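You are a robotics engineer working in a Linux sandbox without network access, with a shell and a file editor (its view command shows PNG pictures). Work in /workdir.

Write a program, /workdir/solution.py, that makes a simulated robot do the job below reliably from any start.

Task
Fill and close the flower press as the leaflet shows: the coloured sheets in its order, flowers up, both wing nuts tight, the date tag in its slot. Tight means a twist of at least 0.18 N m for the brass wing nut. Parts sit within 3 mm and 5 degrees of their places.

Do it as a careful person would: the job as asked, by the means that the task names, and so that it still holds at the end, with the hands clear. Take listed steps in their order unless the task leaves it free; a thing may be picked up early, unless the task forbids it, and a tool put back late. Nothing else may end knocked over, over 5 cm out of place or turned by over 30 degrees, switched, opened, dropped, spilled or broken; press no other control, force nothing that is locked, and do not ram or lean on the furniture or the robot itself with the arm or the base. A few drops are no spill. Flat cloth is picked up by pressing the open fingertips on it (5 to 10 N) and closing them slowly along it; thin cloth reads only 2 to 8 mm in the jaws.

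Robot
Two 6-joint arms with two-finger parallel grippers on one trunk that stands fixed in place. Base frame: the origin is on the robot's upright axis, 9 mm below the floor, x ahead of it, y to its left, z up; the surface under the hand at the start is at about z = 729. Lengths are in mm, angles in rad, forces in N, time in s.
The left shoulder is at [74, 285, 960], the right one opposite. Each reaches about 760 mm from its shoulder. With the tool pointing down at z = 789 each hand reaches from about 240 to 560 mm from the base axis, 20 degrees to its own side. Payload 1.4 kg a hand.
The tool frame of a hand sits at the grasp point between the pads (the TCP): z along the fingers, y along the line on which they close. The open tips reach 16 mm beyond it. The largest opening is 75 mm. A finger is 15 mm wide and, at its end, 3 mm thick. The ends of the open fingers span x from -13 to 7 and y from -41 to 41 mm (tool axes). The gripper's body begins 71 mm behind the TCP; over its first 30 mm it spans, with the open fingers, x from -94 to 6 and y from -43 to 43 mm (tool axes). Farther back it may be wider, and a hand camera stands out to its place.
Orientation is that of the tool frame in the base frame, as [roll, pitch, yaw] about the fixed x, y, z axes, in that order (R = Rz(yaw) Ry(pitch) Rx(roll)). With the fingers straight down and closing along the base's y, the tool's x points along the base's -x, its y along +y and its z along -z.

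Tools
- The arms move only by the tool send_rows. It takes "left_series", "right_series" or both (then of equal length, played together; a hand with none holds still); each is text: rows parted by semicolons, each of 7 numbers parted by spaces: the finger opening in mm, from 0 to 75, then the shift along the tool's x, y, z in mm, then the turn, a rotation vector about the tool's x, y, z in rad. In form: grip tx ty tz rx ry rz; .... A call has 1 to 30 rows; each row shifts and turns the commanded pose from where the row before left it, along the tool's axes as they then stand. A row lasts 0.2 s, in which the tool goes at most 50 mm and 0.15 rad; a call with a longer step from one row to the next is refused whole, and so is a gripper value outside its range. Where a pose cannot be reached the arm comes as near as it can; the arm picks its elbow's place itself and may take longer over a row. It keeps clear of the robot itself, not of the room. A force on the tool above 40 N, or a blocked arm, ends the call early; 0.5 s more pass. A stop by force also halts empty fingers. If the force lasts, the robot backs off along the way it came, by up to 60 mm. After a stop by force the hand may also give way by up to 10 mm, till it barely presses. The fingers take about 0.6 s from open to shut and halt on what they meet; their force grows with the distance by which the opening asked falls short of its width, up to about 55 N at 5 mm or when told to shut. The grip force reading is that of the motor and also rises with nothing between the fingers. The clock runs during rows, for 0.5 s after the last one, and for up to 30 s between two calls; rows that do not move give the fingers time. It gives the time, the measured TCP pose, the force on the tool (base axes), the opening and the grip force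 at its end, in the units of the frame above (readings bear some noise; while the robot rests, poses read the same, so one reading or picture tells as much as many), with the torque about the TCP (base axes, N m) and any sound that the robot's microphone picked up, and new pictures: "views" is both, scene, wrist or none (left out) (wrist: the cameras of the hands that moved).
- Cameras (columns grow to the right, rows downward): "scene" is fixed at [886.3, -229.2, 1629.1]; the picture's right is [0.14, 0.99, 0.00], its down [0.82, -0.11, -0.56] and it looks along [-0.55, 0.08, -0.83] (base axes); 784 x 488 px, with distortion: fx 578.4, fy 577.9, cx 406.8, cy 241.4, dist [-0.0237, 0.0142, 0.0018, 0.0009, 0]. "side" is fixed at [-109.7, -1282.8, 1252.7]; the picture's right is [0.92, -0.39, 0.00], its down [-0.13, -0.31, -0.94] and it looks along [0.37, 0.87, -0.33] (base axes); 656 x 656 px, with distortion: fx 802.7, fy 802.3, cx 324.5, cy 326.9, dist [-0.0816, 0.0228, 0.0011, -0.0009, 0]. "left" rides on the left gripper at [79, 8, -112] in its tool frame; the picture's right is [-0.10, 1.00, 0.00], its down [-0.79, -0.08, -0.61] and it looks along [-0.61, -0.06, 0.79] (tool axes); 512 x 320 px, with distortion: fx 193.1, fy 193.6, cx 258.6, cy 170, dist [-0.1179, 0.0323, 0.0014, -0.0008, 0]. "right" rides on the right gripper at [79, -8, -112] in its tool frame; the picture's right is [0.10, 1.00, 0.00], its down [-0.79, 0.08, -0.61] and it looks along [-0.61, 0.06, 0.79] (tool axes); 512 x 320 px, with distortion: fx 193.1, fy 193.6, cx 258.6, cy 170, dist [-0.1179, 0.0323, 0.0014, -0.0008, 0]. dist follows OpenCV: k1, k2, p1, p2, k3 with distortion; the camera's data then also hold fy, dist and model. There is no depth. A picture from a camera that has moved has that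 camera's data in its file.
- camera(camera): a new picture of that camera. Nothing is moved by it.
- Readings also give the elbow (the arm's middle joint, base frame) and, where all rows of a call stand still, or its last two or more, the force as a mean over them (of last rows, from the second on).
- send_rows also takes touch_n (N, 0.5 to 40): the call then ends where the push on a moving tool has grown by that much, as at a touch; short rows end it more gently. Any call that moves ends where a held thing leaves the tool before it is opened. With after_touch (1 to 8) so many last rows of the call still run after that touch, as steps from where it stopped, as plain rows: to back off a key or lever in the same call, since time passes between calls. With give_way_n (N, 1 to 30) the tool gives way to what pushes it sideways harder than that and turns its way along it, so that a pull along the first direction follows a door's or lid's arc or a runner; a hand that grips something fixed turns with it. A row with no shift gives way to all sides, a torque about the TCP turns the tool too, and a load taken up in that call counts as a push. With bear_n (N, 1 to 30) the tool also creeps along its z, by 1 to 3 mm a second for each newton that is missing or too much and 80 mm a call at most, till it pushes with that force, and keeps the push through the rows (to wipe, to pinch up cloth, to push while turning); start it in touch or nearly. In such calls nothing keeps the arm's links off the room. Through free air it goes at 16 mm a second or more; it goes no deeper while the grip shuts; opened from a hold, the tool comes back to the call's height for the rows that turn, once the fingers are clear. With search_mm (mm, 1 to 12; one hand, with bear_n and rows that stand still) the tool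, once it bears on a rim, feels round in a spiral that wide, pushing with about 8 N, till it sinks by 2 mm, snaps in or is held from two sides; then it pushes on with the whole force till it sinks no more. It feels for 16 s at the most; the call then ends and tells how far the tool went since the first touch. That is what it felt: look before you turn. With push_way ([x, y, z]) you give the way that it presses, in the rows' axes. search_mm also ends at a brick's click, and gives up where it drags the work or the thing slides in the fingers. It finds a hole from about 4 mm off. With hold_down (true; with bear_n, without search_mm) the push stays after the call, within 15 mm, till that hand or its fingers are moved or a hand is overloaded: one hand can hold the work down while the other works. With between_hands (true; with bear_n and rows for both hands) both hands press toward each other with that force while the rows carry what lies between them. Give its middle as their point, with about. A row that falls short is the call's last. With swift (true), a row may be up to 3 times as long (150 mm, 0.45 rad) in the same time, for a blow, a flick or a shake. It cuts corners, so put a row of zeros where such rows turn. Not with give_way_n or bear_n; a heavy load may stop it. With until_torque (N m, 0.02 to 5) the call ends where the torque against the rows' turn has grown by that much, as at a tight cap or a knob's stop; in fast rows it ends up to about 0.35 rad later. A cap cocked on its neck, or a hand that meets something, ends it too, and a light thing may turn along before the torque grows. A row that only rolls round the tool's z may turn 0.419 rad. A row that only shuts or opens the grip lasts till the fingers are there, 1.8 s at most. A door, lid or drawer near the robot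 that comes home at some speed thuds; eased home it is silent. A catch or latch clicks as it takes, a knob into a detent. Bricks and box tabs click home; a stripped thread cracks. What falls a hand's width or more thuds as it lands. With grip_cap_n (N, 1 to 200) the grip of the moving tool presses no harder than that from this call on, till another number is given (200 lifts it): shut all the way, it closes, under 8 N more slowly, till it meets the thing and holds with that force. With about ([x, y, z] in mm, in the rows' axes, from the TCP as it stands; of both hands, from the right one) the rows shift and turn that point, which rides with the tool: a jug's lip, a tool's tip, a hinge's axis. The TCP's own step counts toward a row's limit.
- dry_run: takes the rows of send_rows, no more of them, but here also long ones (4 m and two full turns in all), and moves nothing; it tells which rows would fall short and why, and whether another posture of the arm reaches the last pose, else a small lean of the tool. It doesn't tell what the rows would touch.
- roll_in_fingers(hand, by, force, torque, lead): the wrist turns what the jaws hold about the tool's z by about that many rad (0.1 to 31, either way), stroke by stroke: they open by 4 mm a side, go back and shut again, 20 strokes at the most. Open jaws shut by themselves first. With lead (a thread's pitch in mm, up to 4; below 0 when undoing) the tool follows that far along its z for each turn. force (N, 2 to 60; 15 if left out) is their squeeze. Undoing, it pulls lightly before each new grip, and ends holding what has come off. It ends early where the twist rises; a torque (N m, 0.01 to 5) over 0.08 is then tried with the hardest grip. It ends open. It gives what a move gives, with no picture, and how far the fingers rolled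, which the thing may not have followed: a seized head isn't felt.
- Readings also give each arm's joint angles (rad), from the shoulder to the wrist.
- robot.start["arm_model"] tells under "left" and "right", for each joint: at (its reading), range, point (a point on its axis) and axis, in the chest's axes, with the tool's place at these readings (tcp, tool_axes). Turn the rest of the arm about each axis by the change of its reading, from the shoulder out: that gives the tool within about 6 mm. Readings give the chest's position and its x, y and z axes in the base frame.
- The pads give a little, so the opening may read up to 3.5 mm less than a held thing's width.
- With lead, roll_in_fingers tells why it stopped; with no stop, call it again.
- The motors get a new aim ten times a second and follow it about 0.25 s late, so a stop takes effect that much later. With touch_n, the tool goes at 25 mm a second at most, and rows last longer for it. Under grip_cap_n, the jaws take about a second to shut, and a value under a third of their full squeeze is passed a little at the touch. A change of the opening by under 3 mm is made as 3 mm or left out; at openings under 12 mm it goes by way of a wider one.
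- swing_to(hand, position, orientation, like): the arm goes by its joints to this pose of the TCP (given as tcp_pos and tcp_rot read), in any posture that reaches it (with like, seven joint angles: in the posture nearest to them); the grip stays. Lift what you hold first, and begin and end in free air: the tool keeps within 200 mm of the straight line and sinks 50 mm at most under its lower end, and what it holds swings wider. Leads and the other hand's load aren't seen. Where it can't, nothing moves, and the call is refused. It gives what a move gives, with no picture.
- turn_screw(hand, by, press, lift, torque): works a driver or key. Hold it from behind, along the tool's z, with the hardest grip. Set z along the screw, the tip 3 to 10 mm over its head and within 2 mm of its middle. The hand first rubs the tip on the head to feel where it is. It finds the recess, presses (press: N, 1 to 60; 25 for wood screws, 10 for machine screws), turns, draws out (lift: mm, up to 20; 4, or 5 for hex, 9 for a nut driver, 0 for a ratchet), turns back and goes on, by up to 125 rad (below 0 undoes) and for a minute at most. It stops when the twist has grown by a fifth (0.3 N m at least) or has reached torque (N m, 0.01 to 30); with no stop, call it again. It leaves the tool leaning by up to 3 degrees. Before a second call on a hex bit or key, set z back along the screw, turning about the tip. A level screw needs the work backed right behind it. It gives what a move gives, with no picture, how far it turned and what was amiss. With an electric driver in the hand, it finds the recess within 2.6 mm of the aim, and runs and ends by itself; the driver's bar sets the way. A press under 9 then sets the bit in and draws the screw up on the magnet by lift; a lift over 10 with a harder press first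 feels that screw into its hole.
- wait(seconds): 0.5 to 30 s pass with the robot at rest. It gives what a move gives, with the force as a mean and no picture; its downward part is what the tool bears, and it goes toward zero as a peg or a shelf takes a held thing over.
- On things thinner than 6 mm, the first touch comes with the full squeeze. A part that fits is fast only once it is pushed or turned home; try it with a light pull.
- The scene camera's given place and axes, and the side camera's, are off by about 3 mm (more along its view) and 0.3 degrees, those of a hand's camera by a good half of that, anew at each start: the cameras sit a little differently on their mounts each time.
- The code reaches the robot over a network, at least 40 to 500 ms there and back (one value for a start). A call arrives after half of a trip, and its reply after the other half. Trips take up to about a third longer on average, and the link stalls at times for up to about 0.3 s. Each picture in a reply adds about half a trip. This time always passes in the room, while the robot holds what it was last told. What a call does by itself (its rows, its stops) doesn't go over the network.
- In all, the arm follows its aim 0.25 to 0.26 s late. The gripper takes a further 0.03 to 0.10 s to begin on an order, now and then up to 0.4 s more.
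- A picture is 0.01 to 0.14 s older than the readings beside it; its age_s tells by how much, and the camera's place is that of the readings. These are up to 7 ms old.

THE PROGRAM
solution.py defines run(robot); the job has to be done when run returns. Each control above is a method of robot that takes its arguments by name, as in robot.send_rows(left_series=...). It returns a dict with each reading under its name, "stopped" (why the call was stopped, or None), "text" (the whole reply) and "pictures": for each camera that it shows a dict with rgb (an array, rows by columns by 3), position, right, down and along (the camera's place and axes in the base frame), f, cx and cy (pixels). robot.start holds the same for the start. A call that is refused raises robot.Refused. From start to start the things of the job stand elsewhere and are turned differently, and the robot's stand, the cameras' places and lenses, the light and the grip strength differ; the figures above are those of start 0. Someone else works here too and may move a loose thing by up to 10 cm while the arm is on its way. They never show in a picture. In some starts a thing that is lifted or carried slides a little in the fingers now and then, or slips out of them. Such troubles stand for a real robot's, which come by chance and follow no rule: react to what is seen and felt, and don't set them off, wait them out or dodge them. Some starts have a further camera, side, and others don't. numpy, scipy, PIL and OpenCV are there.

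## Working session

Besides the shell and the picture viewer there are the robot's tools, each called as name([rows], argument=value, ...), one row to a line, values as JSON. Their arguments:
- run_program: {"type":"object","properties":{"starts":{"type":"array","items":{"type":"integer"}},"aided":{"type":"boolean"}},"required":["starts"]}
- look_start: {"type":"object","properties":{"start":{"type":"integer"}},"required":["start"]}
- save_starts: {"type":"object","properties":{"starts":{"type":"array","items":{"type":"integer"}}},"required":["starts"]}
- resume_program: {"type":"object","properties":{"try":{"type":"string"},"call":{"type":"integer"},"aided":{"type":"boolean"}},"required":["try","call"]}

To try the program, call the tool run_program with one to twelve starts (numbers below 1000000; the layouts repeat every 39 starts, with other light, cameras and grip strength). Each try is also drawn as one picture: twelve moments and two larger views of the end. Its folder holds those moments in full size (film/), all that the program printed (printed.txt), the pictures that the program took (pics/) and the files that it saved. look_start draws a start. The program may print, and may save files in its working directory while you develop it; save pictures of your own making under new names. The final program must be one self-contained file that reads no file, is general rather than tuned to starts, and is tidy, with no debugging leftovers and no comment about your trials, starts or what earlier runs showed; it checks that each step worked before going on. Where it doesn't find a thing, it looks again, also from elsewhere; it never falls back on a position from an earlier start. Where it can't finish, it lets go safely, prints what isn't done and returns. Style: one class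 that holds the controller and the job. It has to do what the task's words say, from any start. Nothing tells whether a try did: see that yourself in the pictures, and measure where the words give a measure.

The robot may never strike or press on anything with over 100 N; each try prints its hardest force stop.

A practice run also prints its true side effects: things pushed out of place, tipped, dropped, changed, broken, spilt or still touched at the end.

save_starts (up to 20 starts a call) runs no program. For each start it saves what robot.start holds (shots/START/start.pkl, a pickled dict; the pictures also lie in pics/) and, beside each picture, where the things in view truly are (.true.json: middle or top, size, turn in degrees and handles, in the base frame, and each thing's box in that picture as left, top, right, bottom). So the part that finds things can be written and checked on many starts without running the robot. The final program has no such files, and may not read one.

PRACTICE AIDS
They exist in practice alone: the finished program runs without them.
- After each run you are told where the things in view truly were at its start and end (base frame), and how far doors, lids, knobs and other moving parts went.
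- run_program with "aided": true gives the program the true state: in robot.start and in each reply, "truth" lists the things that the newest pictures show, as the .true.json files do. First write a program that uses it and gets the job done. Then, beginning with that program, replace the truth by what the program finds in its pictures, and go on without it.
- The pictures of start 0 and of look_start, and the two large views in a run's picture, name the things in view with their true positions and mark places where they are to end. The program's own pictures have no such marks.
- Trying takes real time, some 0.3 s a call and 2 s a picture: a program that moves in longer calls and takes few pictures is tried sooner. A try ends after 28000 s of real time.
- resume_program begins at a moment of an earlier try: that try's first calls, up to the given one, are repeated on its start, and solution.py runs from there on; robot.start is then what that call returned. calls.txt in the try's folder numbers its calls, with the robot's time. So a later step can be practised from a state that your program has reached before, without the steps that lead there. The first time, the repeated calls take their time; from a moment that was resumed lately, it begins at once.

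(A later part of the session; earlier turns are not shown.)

```bash
cd /workdir && cat src/e_look.py src/f_plan.py
```

```text
    # ------------------------------------------------------------ looking

    def in_view(self, view, edges, but=None):
        """Those of the edges that nothing hides."""
        edges = edges[~hidden_by(view.pose[:3, 3], edges[:, :3], np.eye(4), *TAG_HOLDER)]
        for part in self.parts:
            if part is not but and part.state != "lost" and len(edges):
                margin = (3, 3, 2) if part.state == "held" else (2, 2, 0)
                edges = edges[~hidden_by(view.pose[:3, 3], edges[:, :3], part.pose,
                                         part.low - margin + (0, 0, 0.3), part.high + margin)]
        return edges

    def edges_of(self, view, part):
        if len(part.edges):
            return self.in_view(view, carry_edges(part.pose, part.edges), part)
        return self.in_view(view, outline(view, part.pose, part.pieces, part.colour), part)

    def landmarks(self, view):
        still = [part for part in self.parts if part.state in ("loose", "placed") and len(part.edges)]
        return [(view, np.vstack([self.in_view(view, self.fixed)] + [self.edges_of(view, part) for part in still]))]

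    def place_view(self, arm, view):
        view.tool = self.where(arm)
        view.pose = view.tool @ arm.mount
        if arm.held:
            arm.held.pose = view.tool @ arm.hold

    def look(self, arm):
        """Takes a picture with a hand's camera and corrects the hand's pose by it."""
        view = view_of(self.robot.camera(camera=arm.name)["pictures"][arm.name])
        arm.read, view.opening = view.pose @ inv(arm.told_mount), arm.opening
        self.place_view(arm, view)
        blank_hand(view, view.tool, arm.opening, 7 if arm.mount is arm.told_mount else 2)
        arm.grey = balance(view, arm.grey)
        terms = self.error_map(arm, arm.joints)
        doubt = terms @ arm.doubt @ terms.T
        sights, pivot = self.landmarks(view), view.tool[:3, 3]
        fit = fit_edges(sights, pivot, 9 * doubt)
        if fit.share < 0.8:
            wide = doubt + np.diag([3, 3, 3, 0.015, 0.015, 0.015]) ** 2
            start = best_start(sights, pivot, self.random.multivariate_normal(np.zeros(6), wide, 8000), 60)
            other = fit_edges(sights, pivot, 9 * wide, (10, 6, 4, 2.5, 2, 2), start)
            fit = other if other.share > fit.share + 0.15 else fit
        view.fit, view.sure = fit, fit.share > 0.65 and fit.found > 30
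        if view.sure:
            noise = fit.covariance + np.diag([0.1, 0.1, 0.15, 0.001, 0.001, 0.0005]) ** 2
            gain = arm.doubt @ terms.T @ inv(doubt + noise)
            arm.error = arm.error + gain @ gap(inv(fit.motion) @ view.tool, view.tool)
            arm.doubt = arm.doubt - gain @ terms @ arm.doubt
            self.place_view(arm, view)
        return view

    def overviews(self):
        """Views of the fixed cameras, with the arms out of the way."""
        for arm in self.arms:
            self.park(arm)
        for name in self.fixed_cameras:
            view = view_of(self.robot.camera(camera=name)["pictures"][name])
            view.pose = inv(self.tray) @ view.pose
            balance(view)
            fit = fit_edges(self.landmarks(view), np.zeros(3), (5, 5, 5, 0.005, 0.005, 0.005))
            view.pose = inv(fit.motion) @ view.pose
            yield view

    def calibrate(self, arm, views):
        """Finds how the camera sits on the hand from the fingers' outline."""
        sights = [(SimpleNamespace(**{**vars(view), "pose": arm.mount, "free": np.ones_like(view.free)}),
                   finger_edges(view.opening)) for view in views]
        fit = fit_edges(sights, np.zeros(3), (2, 2, 2, 1e-4, 1e-4, 1e-4), (8, 6, 4, 2.5, 2, 2))
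        if fit.share < 0.3:
            raise RuntimeError(f"the {arm.name} camera doesn't show its fingers")
        arm.mount = inv(fit.motion) @ arm.mount
        arm.error[6:9] += fit.step[:3]

    def refit(self, part, views, spread, wide=False):
        """Moves a part onto its edges in the views, if enough of them are there. Returns their
        share, or else 0."""
        before, start = part.pose, np.zeros(6)
        spread = np.diag(np.square(spread)) if np.ndim(spread) == 1 else spread
        for reaches in ((5, 3.5, 2.5, 2), (2, 2))[:2 if wide else 1]:
            sights, pivot = [(view, self.edges_of(view, part)) for view in views], middle_of(part)
            if wide and part.pose is before:
                start = best_start(sights, pivot, self.random.multivariate_normal(start, spread, 4000), 40)
            fit, start = fit_edges(sights, pivot, spread, reaches, start), np.zeros(6)
            part.pose = fit.motion @ part.pose
        part.fit = fit
        if fit.share > 0.6 and fit.found > 8:
            return fit.share
        part.pose = before
        return 0

    def watch(self, arm, view):
        """Checks that the hand still has its part, and follows the part if it has slid in the fingers."""
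        part, axes = arm.held, np.kron(np.eye(2), view.tool[:3, :3])
        if arm.opening < 0.3 * arm.width:
            raise RuntimeError(f"the {part.name} slipped out of the fingers")
        axes[:3, 3:] = np.cross(view.tool[:3, :3].T, middle_of(part) - carry(view.tool, (0, 0, 10))).T
        expected, found = part.pose, []
        for spread, handicap in (((0.12, 0.2, 0.15, 0.003, 0.01, 0.01), 0), ((4, 0.4, 4, 0.02, 0.15, 0.02), 0.12)):
            part.pose = expected
            share = self.refit(part, [view], axes @ np.diag(np.square(spread)) @ axes.T, wide=handicap > 0)
            found.append((share - handicap, part.pose))
        share, part.pose = max(found, key=lambda fit: fit[0])
        if share <= 0:
            raise RuntimeError(f"the {part.name} doesn't lie in the fingers as it should")
        arm.hold = inv(view.tool) @ part.pose

    # ------------------------------------------------------------ finding the parts

    def marks(self, view, part):
        """How much each pixel speaks for the part, from -1 to 1; 0 where known things could mislead."""
        rest = SimpleNamespace(**{**vars(view), "free": view.free.copy()})
        for other in self.parts:
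            alike = other.colour == part.colour or (other.kind == "sheet" and part.kind not in PLATES)
            if alike and other is not part and other.state != "lost":
                blank(rest, corners_of(other), 1)
        for box in self.boxes[self.boxes[:, 1, 2] > RAIL_TOP]:
            blank(rest, box_points(*box, 99), 1)
        return (2 * likeness(view.smooth, part.colour) - 1) * rest.free

    def traces(self, view, part):
        """Places on the table that show the part's colour over about its size, the likeliest first."""
        _, _, stats, centres = cv2.connectedComponentsWithStats((self.marks(view, part) > 0).astype(np.uint8))
        found = []
        for area, centre in zip(stats[1:, cv2.CC_STAT_AREA], centres[1:]):
            ray = np.linspace(*(on_level(view, centre, z)[0] for z in (STUD_TOP, TABLE)), 50)
            size = area * (norm(ray[-10] - view.pose[:3, 3]) / view.focal[0]) ** 2 / np.sort(SIZES[part.kind])[1:].prod()
            if area > 5 and 0.06 < size < 4:
                place = ray[np.argmax(self.room(ray, part) < 5)]
                if box_distance(place, *WORK_AREA) < 0 and (place[2] < 5 or carry(inv(LEAFLET), place)[0] < -6):
                    found.append((abs(np.log(size / 0.7)), place))
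        return [place for _, place in sorted(found, key=lambda trace: trace[0])]

    def viewpoints(self, place, distances):
        """An arm and up to two poses of it, well apart, from which its camera sees a place."""
        for arm in sorted(self.arms, key=lambda arm: norm(self.shoulder(arm) - place)):
            options = [(z / 40 + abs(pitch) / 25 + abs(y) / 50 + x / 100,
                        hand_down(place, rad(yaw), rad(pitch)) @ pose((-x, -y, -z)))
                       for yaw, pitch, (x, y), z in product(range(-120, 121, 30), (0, 25, -25, 45),
                                                            ((10, 0), (40, 60), (40, -60)), distances)]
            way = lambda tool: (tool @ arm.mount)[:3, 3] - place
            apart = lambda a, b: min(norm(way(a) / norm(way(a)) - way(b) / norm(way(b))), 0.7)
            chosen = []
            for _ in range(2):
                options.sort(key=lambda option: option[0] - sum(8 * apart(option[1], tool) for tool in chosen))
                chosen += islice((tool for _, tool in options if tool[2, 3] > place[2] + 40 and self.can_work(arm, tool, 75)
                                  and self.clear(raised(tool, -8), 75)
                                  and len(self.in_view(SimpleNamespace(pose=tool @ arm.mount), place[None]))), 1)
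            if chosen:
                return arm, chosen
        return None, []

    def recognise(self, part, views, place):
        """Finds the part's pose near a place, first by its silhouette and then by its edges."""
        before, size, middle = part.pose, norm(part.high - part.low), (part.low + part.high) / 2
        windows = [window(view, self.marks(view, part), place, size) for view in views]
        score = lambda frame: sum(covered(*seen, frame @ pose(-middle), part.pieces) for seen in windows)
        level = [flat(*place, yaw) for yaw in rad(np.arange(0, 180, 10))]
        turned = [pose(place, turn) for turn in Rotation.random(600, random_state=0).as_matrix()
                  if part.kind not in PLATES or turn[2, 2] > 0.6]
        spread, found = np.r_[[size / 10] * 3, [0.25] * 3], []
        for frame in sorted(level, key=score)[-1:] + sorted(turned, key=score)[-5:]:
            best = score(frame)
            for scale in np.geomspace(1, 0.1, 200):
                other = nudge(frame, self.random.normal(0, spread * scale))
                best, frame = max((best, frame), (score(other), other), key=lambda guess: guess[0])
            part.pose = frame @ pose(-middle)
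            share = [self.refit(part, views, (3, 3, 3, 0.2, 0.2, 0.2)) for _ in range(3)][-1]
            likely = share > 0.7 and abs(self.room(carry(part.pose, part.skin), part).min()) < 4
            found.append((likely * share * score(part.pose @ pose(middle)), part.pose))
        merit, frame = max(found, key=lambda guess: guess[0])
        if merit <= 0:
            part.pose = before
            return False
        if part.kind in PLATES + ("washer",) and frame[2, 2] < 0:
            frame = frame @ about(middle, (0, 0, 0, np.pi, 0, 0))
        part.pose = min((frame, frame @ flat(0, 0, 0, np.pi)), key=lambda twin: norm(gap(twin, before)[3:]))
        part.state = "loose"
        self.bed(part, views)
        return True

    def bed(self, part, views):
        """Sets a part that lies about level exactly onto what bears it."""
        level = flat(*part.pose[:3, 3], yaw_of(part.pose))
        foot = carry(level, box_points(*np.outer((-0.7, 0.7), part.pieces[0].max(0) * (1, 1, 0)), 4))
        drop = next((z for z in np.arange(3, -3, -0.1) if self.room(foot + (0, 0, z), part).min() <= 0), 3)
        if drop < 3 and tilt_of(part.pose) < (0.03 if part.kind in PLATES else 0.12):
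            part.pose = raised(level, drop)
            self.refit(part, views, SLIDING)

    def close_views(self, place, distances):
        arm, tools = self.viewpoints(place, distances)
        return (self.travel(arm, tool, 75) for tool in tools)

    def find(self, part, views=()):
        """Looks for a part where these views hint at it, or else at its last place; then everywhere."""
        part.state, tried = "lost", []
        places = (np.array([x, y, 10.0]) for x, y in product((-140, 110), (-130, -270, 130, 270)))
        everywhere = (view for place in places for view in self.close_views(place, (110, 150)))
        hints = (place for view in chain(views, self.overviews(), everywhere) for place in self.traces(view, part)[:3])
        fall = np.linspace(middle_of(part), np.r_[middle_of(part)[:2], TABLE], 60)
        for place in chain([] if views else [fall[np.argmax(self.room(fall) < 5)]], hints):
            for _ in range(2):
                if any(norm(place - other) < 15 for other in tried):
                    break
                tried.append(place)
                close = list(self.close_views(place, (90, 130) if part.kind in PLATES else (45, 80, 120)))
                traces = [trace for view in close for trace in self.traces(view, part)]
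                place = min(traces, key=lambda trace: norm(trace - tried[-1]), default=place)
                if traces and norm(place - tried[-1]) < 50 and self.recognise(part, close, place):
                    return
        raise LookupError(f"the {part.name} is nowhere to be seen")

    # ------------------------------------------------------------ planning

    @staticmethod
    def holds(part, rough):
        """Where a part can be held: (cost, point, closing line, width, depths of the fingertips)."""
        x_axis, y_axis = part.pose[:3, :2].T
        half = part.high[2] / 2
        if rough:
            body, hub, holds = carry(part.pose, part.skin), carry(part.pose, part.pieces[0].mean(0)), []
            for angle in rad(np.arange(0, 180, 20)):
                across, axis, _ = flat(0, 0, 0, angle)[:3, :3].T
                lane = (body[abs((body - hub) @ across) < 9] - hub) @ axis
                point = hub + axis * (lane.max() + lane.min()) / 2
                under = min(hub[2] - body[:, 2].min() - 1, 8)
                holds.append((8 * abs(axis @ y_axis * (across @ y_axis)), point, axis, np.ptp(lane), (under,)))
            return holds
        if part.kind in PLATES:
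            holds = [(abs(y) / 30, (0, y, half), x_axis, 2 * part.high[0], (half + 5, half + 3, half - 0.5))
                     for y in (0, 30, -30, 69, -69)]
        elif part.kind == "washer":
            holds = [(0, (0, 0, half), x_axis * np.cos(a) + y_axis * np.sin(a), 22, (4.5, 1.1))
                     for a in rad(np.arange(0, 180, 30))]
        elif part.kind == "nut":
            holds = [(0, (0, 0, 10.7), y_axis, 30.3, (7.5, 5, 3.5, 2.2)), (4, (0, 0, 4.5), x_axis, 11.5, (3,))]
        else:
            holds = [(0, (0, 0, 40), x_axis, 4, (10,)), (3, (0, 0, 32), y_axis, 34, (8, 1.5))]
        return [(cost, carry(part.pose, point), *rest) for cost, point, *rest in holds]

    def grasps(self, part, rough):
        """Ways to take a part, the handiest first: (cost, tool pose, width, opening)."""
        found = []
        for (cost, point, axis, width, unders), side in product(self.holds(part, rough), (1, -1)):
            yaw, slope = np.arctan2(-side * axis[0], side * axis[1]), -side * np.arcsin(axis[2])
            leans = [(0.8 * abs(lean), slope + rad(lean)) for lean in (0, 5, -5, 9, -9) if abs(slope) < 0.6]
            leans += [(0.5, 0.0)] if 0.1 < abs(slope) < 0.4 else []
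            pitches = (0, 12, -12, 24, -24, 34, -34, 44)
            for pitch, (extra, lean), k, play in product(pitches, leans, range(len(unders)), (14, 8)):
                found.append((cost + extra + 1.5 * k + (pitch / 20) ** 2 + (14 - play) / 2,
                              (point, yaw, rad(pitch), lean, unders[k]), width, min(width + play, 75)))
        for cost, grip, width, opening in sorted(found, key=lambda grasp: grasp[0]):
            yield cost, grip_pose(*grip), width, opening

    def can_work(self, arm, tool, opening):
        return (self.margin(arm, tool, opening) > 0.06 and self.margin(arm, raised(tool, 22), opening) > 0.04
                and self.way_out(arm, tool, opening) is not None)

    def picks(self, part, most=np.inf, rough=False):
        """The grasps up to a cost that a hand has room and reach for, as the part lies."""
        arms = sorted(self.arms, key=lambda arm: norm(self.shoulder(arm) - part.pose[:3, 3]))
        for cost, tool, width, opening in self.grasps(part, rough):
            if cost > most:
                return
            for arm in (arm for arm in arms if self.margin(arm, tool, opening) > 0.06):
                if not all(self.clear(tool, gape, part) for gape in (opening, width)):
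                    break
                if self.can_work(arm, tool, opening):
                    yield SimpleNamespace(arm=arm, part=part, grasp=inv(part.pose) @ tool, width=width,
                                          opening=opening, rough=rough)

    def plan_fitting(self, part, seat, mouth, most=np.inf):
        """A pick with which the same hand can bring the part down over its seat from the height
        of the mouth, or None."""
        if part.kind == "nut" and tilt_of(part.pose) > 0.1:
            return None
        if part.kind in ("washer", "nut"):
            turns = [flat(0, 0, 0, yaw) for yaw in rad(np.arange(0, 360, 30))]
        else:
            turns = [flat(0, 0, 0, yaw) for yaw in ((0, np.pi) if part.kind == "spacer" else (0,))]
        if part.kind in ("sheet", "spacer") and most == np.inf:
            turns += [pose(turn=(0, lean, 0)) for lean in (-0.08, 0.08)]
        for plan in self.picks(part, most):
            tools = [at_height(seat, mouth) @ turn @ plan.grasp for turn in turns]
            ease = lambda tool: (min(self.margin(plan.arm, tool, plan.opening), 0.3) - 5 * tilt_of(tool @ inv(plan.grasp))
                                 - 0.05 * norm(gap(tool, part.pose @ plan.grasp)[3:]))
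            for tool in sorted(tools, key=ease, reverse=True):
                if self.can_work(plan.arm, tool, plan.opening) and self.clear(raised(tool, -11), plan.opening, part):
                    plan.over = tool @ inv(plan.grasp)
                    return plan
        return None

    @contextmanager
    def supposing(self, part, frame):
        before, part.pose = part.pose, frame
        try:
            yield
        finally:
            part.pose = before

    def free_spots(self, arm, part):
        """Bare places on the tray, those in easy reach first."""
        spots = np.array([(x, y, 0.0) for x in range(-130, 131, 50) for y in (-RACK_Y, -150, 150, RACK_Y)])
        around = box_points((-28, -28, 7), (28, 28, 12), 4)
        spots = [spot for spot in spots if self.room(spot + around, part).min() > 2]
        return sorted(spots, key=lambda spot: abs(norm((spot - self.shoulder(arm))[:2]) - 340) - 0.2 * arm.side * spot[1])[:3]

    def set_downs(self, plan, pitch):
        """Poses just over the tray to which the hand, so pitched, can bring the part that it holds."""
        for spot, yaw in product(self.free_spots(plan.arm, plan.part), (0, 30, -30, 60, -60, 90, -90)):
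            frame = hand_down((0, 0, 0), rad(yaw), pitch) @ inv(plan.grasp)
            frame[:3, 3] = spot
            frame = raised(frame, 1 - corners_of(plan.part, frame)[:, 2].min())
            tool = frame @ plan.grasp
            if self.can_work(plan.arm, tool, plan.opening) and self.clear(tool, plan.opening, plan.part):
                yield frame

    def plan_righting(self, part):
        """A pick with which a small part can be stood on the tray nearly upright, or None."""
        best = None
        for plan in islice(self.picks(part), 40):
            tilt = lambda pitch: tilt_of(hand_down((0, 0, 0), 0, pitch) @ inv(plan.grasp))
            pitch = min(rad(np.arange(-36, 47, 2)), key=tilt)
            plan.tilt = tilt(pitch)
            if plan.tilt < (best.tilt - 0.1 if best else 0.72):
                plan.over = next(self.set_downs(plan, pitch), None)
                best = best if plan.over is None else plan
            if best and best.tilt < 0.3:
                break
        return best

    def plan_relay(self, part):
        """Stands a small part upright in easy reach, or else lays it where that can be done next."""
        plan = self.plan_righting(part)
        if plan:
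            return plan
        for plan in islice(self.picks(part, rough=True), 10):
            pitch = -np.arcsin((part.pose @ plan.grasp)[2, 0])
            for plan.over in self.set_downs(plan, pitch):
                with self.supposing(part, raised(plan.over, -1)):
                    if self.plan_righting(part):
                        return plan
        return None

    def drag_length(self, part, way, seat, mouth):
        """How far a plate is to slide along its rails to be easy to take, or else can slide."""
        ahead = box_points((0, part.low[1], 1), (12, part.high[1], 1), 4) * (way, 1, 1)
        length = 0
        while length < 220:
            frame = nudge(part.pose, (way * (length + 4), 0))
            level = flat(*frame[:3, 3], wrap(yaw_of(frame), np.pi))
            if self.room(carry(level, ahead + (way * part.high[0], 0, 0)), part).min() < 0.5 or not self.borne(part, frame, 8 * way):
                break
            length += 4
            with self.supposing(part, nudge(frame, (-12 * way, 0))):
                if length % 20 == 0 and self.plan_fitting(part, seat, mouth, 2):
                    break
        return length

    def borne(self, part, frame, x):
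        """Whether a plate at this pose has a support on both sides, so far ahead of its middle."""
        line = carry(nudge(frame, (x, 0)), box_points((0, part.low[1], 0), (0, part.high[1], 0), 4))
        return all(half.min() < 1 for half in np.array_split(self.room(line, part), 2))

    def plan_drag(self, part, seat, mouth):
        """A way to slide a plate into reach with the shut fingers resting on it, or None."""
        way = 1 if carry(self.tray, part.pose[:3, 3])[0] < BEAM[1, 0] + 120 else -1
        step = np.array([way * self.drag_length(part, way, seat, mouth), 0, 0])
        end = nudge(part.pose, step)
        x = next((x for x in (15 * way, 8 * way, 0) if self.borne(part, end, x + 10 * way)), -6 * way)
        slants = ((30, 0), (40, 0), (35, 90), (35, -90), (45, 90), (45, -90), (52, 90), (52, -90), (-24, 0), (-34, 0), (0, 90))
        for (tilt, roll), aside, arm in product(slants if norm(step) >= 8 else (), (0, 30), self.arms):
            point = carry(part.pose, (0, 0, part.high[2])) + (x, aside * arm.side, 0)
            out = point + step / 2 - self.shoulder(arm)
            tool = hand_down(point, np.arctan2(out[1], out[0]), rad(tilt)) @ pose(turn=(0, 0, rad(roll)))
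            points = carry(tool, hand_points(0)[0])
            tool = nudge(tool, point - points[points[:, 2] < points[:, 2].min() + 0.1].mean(0))
            if all(self.can_work(arm, t, 0) and self.clear(t, 0, part) for t in (tool, nudge(tool, step))):
                return SimpleNamespace(arm=arm, part=part, grasp=inv(part.pose) @ tool, opening=0, step=step)
        return None

    def plan_strokes(self, nut):
        """An arm, its grasp on the nut's wing tips, and the range of yaws through which it can lead
        the nut. The hand is pitched so that its wrist stays about over the stud."""
        yaws, found = rad(np.arange(-175, 176, 5)), []
        for arm, pitch in product(self.arms, (12, 18, 24, 30, 6, 0)):
            grasp = grip_pose((0, 0, 10.7), 0, rad(pitch), 0, 7.5)
            free = np.array([self.margin(arm, raised(flat(*nut.pose[:3, 3], yaw), 10) @ grasp, 46) > 0.05 for yaw in yaws])
            run = max(np.split(yaws, np.flatnonzero(~free)), key=len)[1:]
            if len(run) > 37:
                found.append((min(len(run), 43) - abs(pitch - 12) / 6, arm, grasp, run[0], run[-1]))
        if not found:
            raise RuntimeError("no hand can turn the nut by half a turn")
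        return max(found, key=lambda plan: plan[0])[1:]
```

```bash
cd /workdir && cat src/g_job.py src/z_run.py dev/hook.py dev/ov.py dev/build.sh dev/ed.py; ls runs
```

```text
    # ------------------------------------------------------------ handling

    def approach(self, plan):
        """Brings the fingers down to the planned grasp, following the part as the camera shows it."""
        arm, part, planned = plan.arm, plan.part, plan.part.pose
        view = self.travel(arm, raised(part.pose @ plan.grasp, 28), plan.opening)
        for attempt in range(6):
            if not self.refit(part, [view], SLIDING) or norm(gap(part.pose, planned)[:3]) > 6:
                part.state = "lost"
                raise RuntimeError(f"the {part.name} isn't where it was")
            step = gap(part.pose @ plan.grasp, view.tool)
            if attempt and norm(step[:2]) < 0.8 + 0.3 * attempt:
                return self.shift(arm, (0, 0, step[2]), 40)
            view = self.land(arm, raised(part.pose @ plan.grasp, min(part.high[2] + 9, 18)))
        raise RuntimeError(f"the {arm.name} hand doesn't settle over the {part.name}")

    def take(self, plan):
        arm, part = plan.arm, plan.part
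        self.approach(plan)
        self.set_grip(arm, 0, GRIP_FORCE[part.kind])
        arm.held, arm.hold, arm.width, arm.origin = part, inv(plan.grasp), plan.width, part.pose
        part.state = "held"
        if abs(arm.opening - plan.width) > (0.7 * plan.width if plan.rough else min(4, 0.7 * plan.width)):
            self.release(arm, plan.opening)
            raise RuntimeError(f"the fingers didn't close on the {part.name} as they should")
        slid = gap(inv(self.look(arm).tool) @ arm.origin, arm.hold)
        arm.hold = nudge(arm.hold, slid * (1, 0, 1, 0, 1, 0))
        self.shift(arm, (0, 0, 20), 50)
        if not plan.rough:
            self.watch(arm, self.look(arm))

    def release(self, arm, opening):
        part, arm.held = arm.held, None
        part.pose, part.state = self.where(arm) @ arm.hold, "lost"
        self.set_grip(arm, opening)
        self.shift(arm, (0, 0, 20), 60)

    def set_down(self, arm, frame):
        """Lowers the held part to a pose and lets go of it."""
        goal = frame @ inv(arm.hold)
        self.travel(arm, raised(goal, 25))
        view = self.land(arm, raised(goal, 12))
        self.shift(arm, (0, 0, gap(goal, view.tool)[2]), 30)
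        self.release(arm, min(arm.opening + 10, 75))

    def insert(self, plan, seat):
        """Lines the held part up over the studs or the slot, lowers it there and lets go."""
        arm, part = plan.arm, plan.part
        ends = np.outer((1, -1), (0, STUD_Y if part.kind in PLATES else 17 if part.kind == "tag" else 0, 0))
        goal = lambda height: raised(plan.over, height) @ inv(arm.hold)
        self.watch(arm, self.travel(arm, goal(14)))
        for attempt in range(12):
            if self.margin(arm, goal(3), arm.opening) < 0 or not self.clear(goal(-9), arm.opening):
                break
            self.watch(arm, self.land(arm, goal(3)))
            if abs(carry(part.pose, ends) - carry(plan.over, ends))[:, :2].max() < 0.5 + 0.06 * attempt:
                self.shift(arm, (0, 0, gap(raised(plan.over, -9), part.pose)[2]), 15)
                self.watch(arm, self.look(arm))
                if (carry(part.pose, ends) - carry(plan.over, ends))[:, 2].max() < -6:
                    return self.lower(plan, seat)
                self.shift(arm, (0, 0, 20), 40)
                self.watch(arm, self.look(arm))
        raise RuntimeError(f"the {part.name} doesn't go in")

    def lower(self, plan, seat):
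        """Leads the part on toward its seat as far as the fingers have room, and lets go."""
        arm, tool = plan.arm, self.where(plan.arm)
        drops = np.arange(gap(seat, plan.part.pose)[2], 0, 1.0)
        drop = next((z for z in drops if self.margin(arm, raised(tool, z), plan.opening) > 0
                     and all(self.clear(raised(tool, z - 1), gape) for gape in (arm.opening, plan.opening))), 0)
        self.shift(arm, (0, 0, drop), 40)
        self.release(arm, plan.opening)

    def drag(self, plan):
        self.approach(plan)
        plan.part.state = "lost"
        self.shift(plan.arm, (0, 0, -3))
        self.shift(plan.arm, plan.step, 40)
        plan.part.pose = nudge(plan.part.pose, plan.step)
        self.shift(plan.arm, (0, 0, 25), 60)

    def is_seated(self, part, seat, views):
        """Whether the views show the part on its seat. If so, it counts as placed."""
        before = part.pose
        part.pose = flat(*seat[:3, 3], yaw_of(before))
        seen = self.refit(part, views, (1, 1, 2, 0.03, 0.03, 0.03) if part.kind in PLATES else (0.4, 0.4, 2, 0.02, 0.02, 0.1))
        askew = abs(wrap(yaw_of(part.pose), np.pi)) * (part.kind not in ("washer", "nut"))
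        if seen and norm(gap(part.pose, seat)[:3]) < 2.8 and max(tilt_of(part.pose), askew) < rad(4):
            part.pose, part.state = flat(*seat[:3, 3], yaw_of(part.pose)), "placed"
            self.refit(part, views, np.multiply(SLIDING, 0.1))
            return True
        part.pose = before
        return False

    def let_go(self):
        """Puts back what a hand still holds."""
        for arm in self.arms:
            if arm.held and arm.opening > 0.3 * arm.width:
                with suppress(RuntimeError):
                    self.set_down(arm, raised(arm.origin, 0.5))
            if arm.held:
                points = np.vstack([corners_of(arm.held, arm.hold), hand_points(round(arm.opening))[0]])
                with suppress(RuntimeError):
                    self.shift(arm, (0, 0, min(0, 3 - self.room(carry(self.where(arm), points)).min())), touch_n=4)
                with suppress(RuntimeError):
                    self.release(arm, min(arm.opening + 10, 75))

    # ------------------------------------------------------------ tightening

    def arc(self, arm, grasp, place, first, last):
        """Aims that lead a grasp round the upright line through a place, from one yaw to another."""
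        yaws = np.linspace(first, last, int(abs(last - first) / 0.13) + 2)[1:]
        return [nudge(self.reading_for(arm, flat(*place, yaw) @ grasp), arm.lead) for yaw in yaws]

    def tighten(self, nut, seat):
        """Screws a nut down stroke by stroke, till it sits on its washer and bears the twist."""
        arm, grasp, lowest, highest = self.plan_strokes(nut)
        yaw = None
        for _ in range(20):
            first = highest - (highest - yaw_of(nut.pose)) % np.pi
            nut.pose = flat(*nut.pose[:3, 3], first)
            if yaw is None:
                self.travel(arm, raised(nut.pose @ grasp, 20), 46)
            else:
                self.go(arm, self.arc(arm, grasp, nut.pose[:3, 3] + (0, 0, 10), yaw, first))
            view = self.land(arm, nut.pose @ grasp)
            if not self.refit(nut, [view], (0.2, 0.2, 0.5, 1e-3, 1e-3, 0.15)):
                raise RuntimeError("the nut isn't between the fingers")
            self.set_grip(arm, 0)
            if abs(arm.opening - 29.5) > 3:
                self.set_grip(arm, 46)
                raise RuntimeError("the fingers missed the nut's wings")
            place = nut.pose[:3, 3] - (0, 0, 1)
            stopped = self.send(arm, self.arc(arm, grasp, place, first, lowest + 0.25), until_torque=0.15)
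            yaw = yaw_of(self.where(arm) @ inv(grasp))
            while stopped and arm.torque[2] < TIGHT_READING and yaw > lowest:
                yaw -= 0.04
                self.go(arm, self.arc(arm, grasp, place, yaw, yaw) * 3)
            tight = stopped and arm.torque[2] >= TIGHT_READING
            yaw = yaw_of(self.where(arm) @ inv(grasp))
            nut.pose = flat(*nut.pose[:3, 3] - (0, 0, THREAD_PITCH * (first - yaw) / (2 * np.pi)), yaw)
            if stopped:
                self.go(arm, self.arc(arm, grasp, place, yaw, yaw))
            self.set_grip(arm, 46)
            if tight:
                self.shift(arm, (0, 0, 20), 60)
                if self.is_seated(nut, seat, [self.look(arm)]):
                    return
        raise RuntimeError("the nut doesn't get tight")

    # ------------------------------------------------------------ the job

    def survey(self):
        """Finds the tray, the true places of the hands and their cameras, and all parts."""
        pictures = self.robot.start["pictures"]
        for _ in range(3):
            tray, merit = max((find_tray(pictures[name], TABLE_HEIGHT) for name in self.fixed_cameras),
                              key=lambda found: found[1])
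            if merit:
                break
            for arm in self.arms:
                self.park(arm)
            pictures = {name: self.robot.camera(camera=name)["pictures"][name] for name in self.fixed_cameras}
        else:
            raise LookupError("the tray is nowhere to be seen")
        self.tray, views = tray, []
        self.parts = [new_part("base", "wood", np.eye(4), "placed"), new_part("tag", "red", flat(PEG_X, 0, 0))]
        self.parts += [new_part("washer", "brass", flat(PEG_X, y, 9)) for y in (55, -55)]
        overviews = [view_of(pictures[name]) for name in self.fixed_cameras]
        for view in overviews:
            view.pose = inv(tray) @ view.pose
            balance(view)
        self.parts += name_plates(overviews)
        for arm in self.arms[::-1]:
            own = [self.travel(arm, hand_down((x, y * arm.side, z), rad(yaw) * arm.side), grip)
                   for x, y, z, yaw, grip in ((-60, 230, 190, 0, 75), (-30, 245, 125, 70, 40), (-70, 80, 125, 0, 10))]
            if not own[-1].sure:
                raise RuntimeError(f"the {arm.name} camera doesn't show the tray")
            self.calibrate(arm, own)
            views += [view for view in own if view.sure]
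        self.parts[4:] = name_plates(views)
        for part in self.parts[1:]:
            if not self.refit(part, views, np.multiply(SLIDING, 0.1)):
                part.state = "lost"
        self.parts += [new_part("nut", "brass", np.eye(4), "lost") for _ in range(2)]
        for part in self.parts:
            if part.state == "lost":
                self.find(part, views)

    def advance(self, part, seat, mouth):
        """Takes a part one step nearer to its seat: into reach, upright, or onto the seat."""
        if part.state == "lost":
            self.find(part)
            if norm(gap(part.pose, seat)[:3]) < 2.8 and tilt_of(part.pose) < rad(4):
                part.state = "placed"
                return
        plate = part.kind in PLATES
        plan = self.plan_fitting(part, seat, mouth, 3.9 if plate else np.inf)
        if plate and not plan:
            plan = self.plan_drag(part, seat, mouth)
            if plan:
                return self.drag(plan)
            plan = self.plan_fitting(part, seat, mouth)
        if plan:
            self.take(plan)
            self.insert(plan, seat)
            self.is_seated(part, seat, [self.look(plan.arm)])
            return
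        plan = None if plate else self.plan_relay(part)
        if not plan:
            part.state = "lost"
            raise RuntimeError(f"no hand can take the {part.name} as it lies")
        self.take(plan)
        self.set_down(plan.arm, plan.over)

    def install(self, name, seat, mouth=STUD_TOP):
        """Brings a part of this name onto a seat, and returns it."""
        free = [part for part in self.parts if part.name == name and part.state != "placed"]
        part = min(free, key=lambda p: p.pose[0, 3] if p.kind in PLATES else -p.pose[1, 3] * seat[1, 3])
        for _ in range(10):
            try:
                self.advance(part, seat, mouth)
            except RuntimeError as trouble:
                print(f"Trying again: {trouble}.")
                self.let_go()
            if part.state == "placed":
                return part
        raise RuntimeError(f"the {name} can't be put in its place")

    def run(self):
        todo = list(LEAFLET_ORDER) + ["washer", "washer", "nut", "nut", "tag"]
        try:
            self.survey()
            while todo:
                name, y = todo[0], STUD_Y * (1 if len(todo) % 2 else -1)
                if name == "tag":
                    self.install(name, flat(0, 0, self.stack_top - SLOT_DEPTH), self.stack_top)
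                elif name == "nut":
                    nut = self.install(name, flat(0, y, THREAD_START))
                    self.tighten(nut, flat(0, y, self.stack_top + SIZES["washer"][2]))
                elif name == "washer":
                    self.install(name, flat(0, y, self.stack_top))
                else:
                    self.stack_top += self.install(name, flat(0, 0, self.stack_top)).high[2]
                todo.pop(0)
        except (RuntimeError, LookupError, self.robot.Refused) as trouble:
            print(f"Stopped: {trouble}. Not done: {', '.join(todo)}.")
            self.let_go()
        for arm in self.arms:
            with suppress(RuntimeError):
                self.park(arm)


def run(robot):
    FlowerPress(robot).run()
import os, functools
_out = open('dbg.txt', 'w')
def _P(s, *a): print('%d t%.0f' % (s.robot.n + getattr(s, 'n0', 0), s.reply.get('t', 0)), *a, file=_out, flush=True)
def _f(v): return '[' + ' '.join('%.1f' % x for x in v) + ']'
def _tool(T):
    y, l, p = Rotation.from_matrix(T[:3, :3]).as_euler('ZXY', degrees=True); return _f(np.r_[T[:3, 3], y, wrap(180 - p, 360), -l])
def _wrap(name, after=None, before=None):
    f = getattr(FlowerPress, name)
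    def g(s, *a, **k):
        if before: before(s, *a, **k)
        try: r = f(s, *a, **k)
        except RuntimeError as e: _P(s, '!!', name, e); raise
        if after: after(s, r, *a, **k)
        return r
    setattr(FlowerPress, name, g)
def _state(s): return {k: v for k, v in vars(s).items() if k not in ('robot', 'reply', 'fixed', 'boxes')}
def _look(s, v, arm):
    _P(s, ' look', arm.name[0], _tool(v.tool), 'n%d %.2f' % (v.fit.found, v.fit.share), 'inn', _f(-v.fit.step[:3]), 'o%.1f' % arm.opening, 'F', _f(arm.force), 'tz%.2f' % arm.torque[2])
    pickle.dump((dict({k: x for k, x in vars(v).items() if k not in ('smooth', 'free')}, arm=arm.name, mount=arm.mount, hold=arm.hold), [(p.kind, p.colour, p.pose, p.state) for p in s.parts], s.stack_top), open('v%04d.pkl' % s.robot.n, 'wb'))
def _save(s, *a, **k):
    _P(s, '=====', a[0] if isinstance(a[0], str) else 'tighten'); pickle.dump(_state(s), open('s%04d.pkl' % (s.robot.n + getattr(s, 'n0', 0)), 'wb'))
_wrap('look', _look)
_wrap('refit', lambda s, r, p, v, sp, wide=False: _P(s, '   refit' + 'W' * wide, p.name, _f(g6(p.pose)), 'n%d %.2f' % (p.fit.found, p.fit.share), 'step', _f(np.r_[p.fit.step[:3], np.degrees(p.fit.step[3:])])) if p.state != 'lost' or np.ndim(sp) > 1 or sp[3] != .2 else 0)
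_wrap('install', before=_save); _wrap('tighten', before=_save)
_wrap('approach', before=lambda s, p: _P(s, 'approach', p.arm.name, p.part.name, _tool(p.part.pose @ p.grasp), p.opening, getattr(p, 'step', '')))
_wrap('insert', before=lambda s, p, seat: _P(s, 'insert', _tool(p.over @ p.grasp)))
_wrap('shift', before=lambda s, a, st, *x, **k: _P(s, '  shift', _f(st)))
_wrap('set_grip', lambda s, r, a, o, *x: _P(s, '  grip', o, a.opening, s.reply[a.name + '_grasp_force'], 'tz%.2f' % a.torque[2]), lambda s, a, o, *x: _P(s, '  pre-open', _tool(s.where(a)), 'F', _f(a.force), 'T', a.torque) if o else 0)
_wrap('is_seated', lambda s, r, p, *a: _P(s, 'seated', r, _f(g6(p.pose))))
_wrap('find', before=lambda s, p, *a: _P(s, 'find', p.name))
_wrap('traces', lambda s, r, *a: _P(s, '  traces', *map(_f, r[:4])))
_wrap('recognise', lambda s, r, p, *a: _P(s, 'recognise', r, p.name, _f(g6(p.pose)), 'tilt %.0f' % np.degrees(tilt_of(p.pose))))
from lib import *
from mont import mont
def rdir(r): return glob.glob('/workdir/runs/%s*'%r)[0] if '_' not in r else glob.glob('/workdir/runs/%s_start%s'%tuple(r.split('_')))[0]
def load(r,n):
    d=rdir(r);v,parts,top=pickle.load(open(d+'/v%04d.pkl'%n,'rb'));v=SimpleNamespace(**v)
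    V=sorted(glob.glob(d+'/v*.pkl'));F=sorted(glob.glob(d+'/pics/*_left.png')+glob.glob(d+'/pics/*_right.png'),key=lambda f:int(os.path.basename(f).split('_')[0]));f=F[V.index(d+'/v%04d.pkl'%n)-len(V)];v.raw=cv2.imread(f)
    v.smooth=cv2.GaussianBlur(v.raw[...,::-1].astype(np.float32),(0,0),.7);v.free=np.zeros(v.raw.shape[:2],np.float32);v.free[4:-4,4:-4]=1
    blank_hand(v,v.tool,v.opening,2);b=v.smooth.mean((0,1));balance(v);v.bal=np.clip(v.raw*(v.smooth.mean((0,1))/b)[::-1]*1.7,0,255).astype(np.uint8)
    s=FlowerPress(SimpleNamespace(start=start(int(d.split('start')[1])%39)));s.parts=[new_part(*p) for p in parts];s.stack_top=top
    return s,v
def draw(s,v,k=2,box=None,only=None):
    im=cv2.resize(v.bal,None,fx=k,fy=k,interpolation=cv2.INTER_CUBIC)
    E=[(s.in_view(v,s.fixed),(0,255,0))]+[(s.edges_of(v,p),(255,255,0) if p.state in('loose','placed') else (255,0,255)) for p in s.parts if (only is None or any(p is q for q in only)) and not(p.state=='lost' and not p.pose[:3,3].any())]
    for e,c in E:
        if len(e):
            px=project(v,e[:,:3])
            for p in px[sample(v.free,px)>.99]: cv2.circle(im,tuple(((p+.5)*k).astype(int).tolist()),1,c,-1)
    if box: x,y,r=box;im=np.pad(im,((r*k,r*k),(r*k,r*k),(0,0)))[int(y)*k:(int(y)+2*r)*k,int(x)*k:(int(x)+2*r)*k]
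    return im.copy()
if __name__=='__main__':
    a=sys.argv[1:];z=a[1].startswith('z');ims=[]
    for n in map(int,a[1+z:]):
        s,v=load(a[0],n);r=int(a[1][1:]) if z else 0
        im=draw(s,v,max(1,150//r),(*project(v,carry(v.tool,(0,0,12))),r)) if z else draw(s,v,2 if len(a)<3 else 1)
        cv2.putText(im,str(n),(4,14),0,.5,(0,255,255),1);ims.append(im)
    mont(ims,'/workdir/v/m.png',4 if z else 2)
#!/bin/bash
cd /workdir
if [ "$1" = final ]; then cat src/[a-z]_*.py > solution.py; else cat src/[a-z]_*.py dev/rec.py "$@" > solution.py; fi
python3 -m py_compile solution.py && wc -l solution.py
def sub(p,*pairs):
    p='/workdir/'+p;t=open(p).read()
    for a,b in pairs:
        assert t.count(a)>=1,a
        t=t.replace(a,b)
    open(p,'w').write(t)
def cut(p,a,b,new):
    p='/workdir/'+p;t=open(p).read();i=t.index(a);j=t.index(b,i) if b else len(t);open(p,'w').write(t[:i]+new+t[j:])
002_start1
004_start0
005_start12
006_start35
006_start7
007_start7
008_start8
008_start9
009_start9
010_start9
011_start9
012_start9
013_start23
014_start46
015_start46
```

View /workdir/start0/pics/000_scene.png

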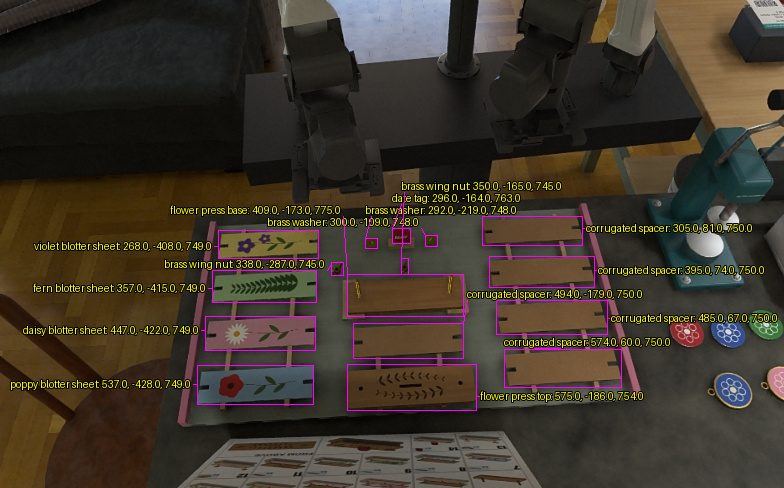

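```bash
cd /workdir && cat dev/rec.py dev/lib.py dev/t9.py dev/t8.py dev/t_stroke.py dev/t_plan.py; ls /tmp/startviews.pkl
```

```text
# ---- development only
import pickle, time, traceback
np.set_printoptions(precision=2, suppress=True, linewidth=200)
def g6(a, b=np.eye(4)):
    d = gap(a, b); d[3:] = np.degrees(d[3:]); return d
def _strip(r):
    r = dict(r); r['pictures'] = {k: {a: b for a, b in p.items() if a != 'rgb'} for k, p in r.get('pictures', {}).items()}; return r
class Rec:
    def __init__(s, robot):
        s.r = robot; s.start = robot.start; s.Refused = robot.Refused; s.log = [('start', {}, _strip(robot.start))]; s.n = 0; s.spent = 0
    def __getattr__(s, name):
        def call(**kw):
            s.n += 1; t = time.time()
            try: r = getattr(s.r, name)(**kw)
            except s.Refused as e:
                s.log.append((name, kw, str(e))); raise
            s.spent += time.time() - t
            s.log.append((name, kw, _strip(r)))
            if r.get('stopped'): print('  STOP', s.n, r['stopped'])
            return r
        return call
_run = run
def run(robot):
    r = Rec(robot); t = time.time()
    try: globals().get('experiment', _run)(r)
    except Exception: print(traceback.format_exc()[-700:])
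    finally:
        pickle.dump(r.log, open('log.pkl', 'wb')); print('calls', r.n, 'real %.0f s, of it robot %.0f s' % (time.time() - t, r.spent))
import glob,pickle,json,sys,os
_src=''.join(open(f).read() for f in sorted(glob.glob('/workdir/src/[a-y]_*.py')));open('/workdir/dev/_all.py','w').write(_src)
exec(compile(_src,'/workdir/dev/_all.py','exec'))
np.set_printoptions(precision=2,suppress=True,linewidth=200)
def tcp(r,h): return pose(r[h+'_tcp_pos'],Rotation.from_euler('xyz',r[h+'_tcp_rot']).as_matrix())
def start(s): return pickle.load(open(f'/workdir/shots/{s}/start.pkl','rb'))
def chains(st): return {h:arm_linkage(st['arm_model'][h],pose(st['chest position'],np.transpose(st['chest axes']))) for h in HANDS}
TRAYS=pickle.load(open('/workdir/dev/trays.pkl','rb'))
def g6(a,b=np.eye(4)):
    d=gap(a,b); d[3:]=np.degrees(d[3:]); return d
from t_plan import *
for n,V in pickle.load(open('/tmp/startviews.pkl','rb')):
    s=world(n);P=[p for p in s.parts if p.kind=='nut']
    for p in P:p.state='lost'
    for k,v in V:
        T=[t.round().astype(int).tolist() for t in s.traces(v,p)[:3] if min(norm((t-middle_of(p))[:2]) for p in P)>25]
        if T and k=='hand':print(n,*T,end='; ')
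from t_plan import *
B=np.array([[2,-1,-1],[0,3**.5,-3**.5]])/6**.5;C={};D=[]
for n in range(39):
    s=world(n);st=s.robot.start;s.robot.camera=lambda camera:st
    for a in s.arms:a.parked=True
    V=[(k,v) for k,v in zip(s.fixed_cameras,s.overviews())]+[('hand',v) for v in map(s.look,s.arms) if v.sure];D.append((n,V))
    for k,v in V:
      for p in s.parts:
        if p.state=='loose' and (k!='hand' or norm(p.pose[:2,3]-v.tool[:2,3])<200) and k!='side':
            P=carry(p.pose,box_points((-20,-70,p.high[2]),(20,70,p.high[2]),10) if p.kind in PLATES else p.pieces[0]*.6+p.pieces[0].mean(0)*.4)
            px=project(v,P);c=sample(v.smooth,px)[sample(v.free,px)>.99]
            if len(c)>3: c=np.median(c,0);h=B@(c/c.sum());C.setdefault((k,p.name),[]).append([np.degrees(np.arctan2(h[1],h[0])),100*norm(h),c.mean()])
for k,c in sorted(C.items()): print('  ',k,len(c),*np.percentile(c,(3,15,50,85,97),0).T.round())
pickle.dump(D,open('/tmp/startviews.pkl','wb'))
from t_plan import *
for n in range(39):
    s=world(n);o=[]
    for y in (78,-78):
        try:
            a,g,lo,hi=s.plan_strokes(new_part('nut','brass',flat(0,y,62.5)));o.append('%s p%.0f %.0f..%.0f'%(a.name[0],np.degrees(-np.arcsin(g[2,0])),np.degrees(lo),np.degrees(hi)))
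        except RuntimeError: o.append('FAIL')
    print(n,s.tray[:2,3].round(),*o,end=' | ')
from lib import *
from survey import truth
import time
def world(n):
    s=FlowerPress(SimpleNamespace(start=start(n)));s.tray=TRAYS[n]
    for k,f in rack_places(): s.parts.append(new_part(k,'wood' if k!='sheet' else SHEET_COLOURS[RACK_X.index(f[0,3])],f))
    s.parts+=[new_part('base','wood',flat(0,0,0),'placed'),new_part('tag','red',flat(-113,0,0))]+[new_part('washer','brass',flat(-113,y,9)) for y in(55,-55)]
    for t in truth(n):
        if 'nut' in t['name']:
            tl=t['tilt'];R=Rotation.from_euler('ZXY',[t['yaw']+90,13 if tl==96 else tl if tl<60 else 0,tl if tl>60 else 0],degrees=True).as_matrix()
            p=new_part('nut','brass',inv(s.tray)@pose(t['centre'],R)@pose((0,0,-7.5)))
            if 0<tl<60 and p.pose[0,2]>0: p.pose=about(middle_of(p),np.r_[0,0,0,0,0,np.pi])@p.pose
            z=corners_of(p)[:,2].min();p.pose=raised(p.pose,(0 if z>-4 else -9)-z);s.parts.append(p)
    return s
def desc(p):
    T=p.part.pose@p.grasp;y,l,pi=Rotation.from_matrix(T[:3,:3]).as_euler('ZXY',degrees=True)
    return '%s%.0f/%.0f/%.0f'%(p.arm.name[0],y,wrap(180-pi,360),l)+('/o%.0f'%carry(p.grasp,(0,0,10))[1] if p.part.kind in PLATES else '')
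if __name__=='__main__':
  for n in map(int,sys.argv[1:]):
    s=world(n);z=BASE_TOP;o=[];t0=time.time()
    def do(part,seat,mouth):
        for k in range(4):
            p=s.plan_fitting(part,seat,mouth,3.9 if part.kind in PLATES else np.inf)
            if not p and part.kind in PLATES:
                d=s.plan_drag(part,seat,mouth)
                if d: o.append('D%d:%s'%(d.step[0],desc(d)));part.pose=nudge(part.pose,d.step);continue
                p=s.plan_fitting(part,seat,mouth)
            if p:
                d=desc(p)
                u=[abs(float(x.strip('olr'))) for x in d.split('/')]
                if u[1]>30 or u[2]>1: o.append(part.name[:3]+':'+d)
                break
            if part.kind in PLATES: o.append('**FAIL '+part.name);break
            p=s.plan_relay(part)
            if not p: o.append('**FAIL '+part.name);break
            o.append('R%.0f:%s'%(np.degrees(tilt_of(p.over)),desc(p)));part.pose=flat(*p.over[:2,3],0,yaw_of(p.over)) if tilt_of(p.over)<.8 else raised(p.over,-1)
        part.pose,part.state=seat,'placed'
    for name in LEAFLET_ORDER:
        part=min((p for p in s.parts if p.name==name and p.state=='loose'),key=lambda p:p.pose[0,3]);do(part,flat(0,0,z),STUD_TOP);z+=part.high[2]
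    for kind,dz in(('washer',0),('nut',7)):
        for y in(78,-78): do(max((p for p in s.parts if p.name==kind and p.state=='loose'),key=lambda p:p.pose[1,3]),flat(0,y,z+dz),STUD_TOP)
    do(s.parts[11],flat(0,0,z-10),z)
    print(n,'%.0fs'%(time.time()-t0),' '.join(o),flush=True)
/tmp/startviews.pkl
```

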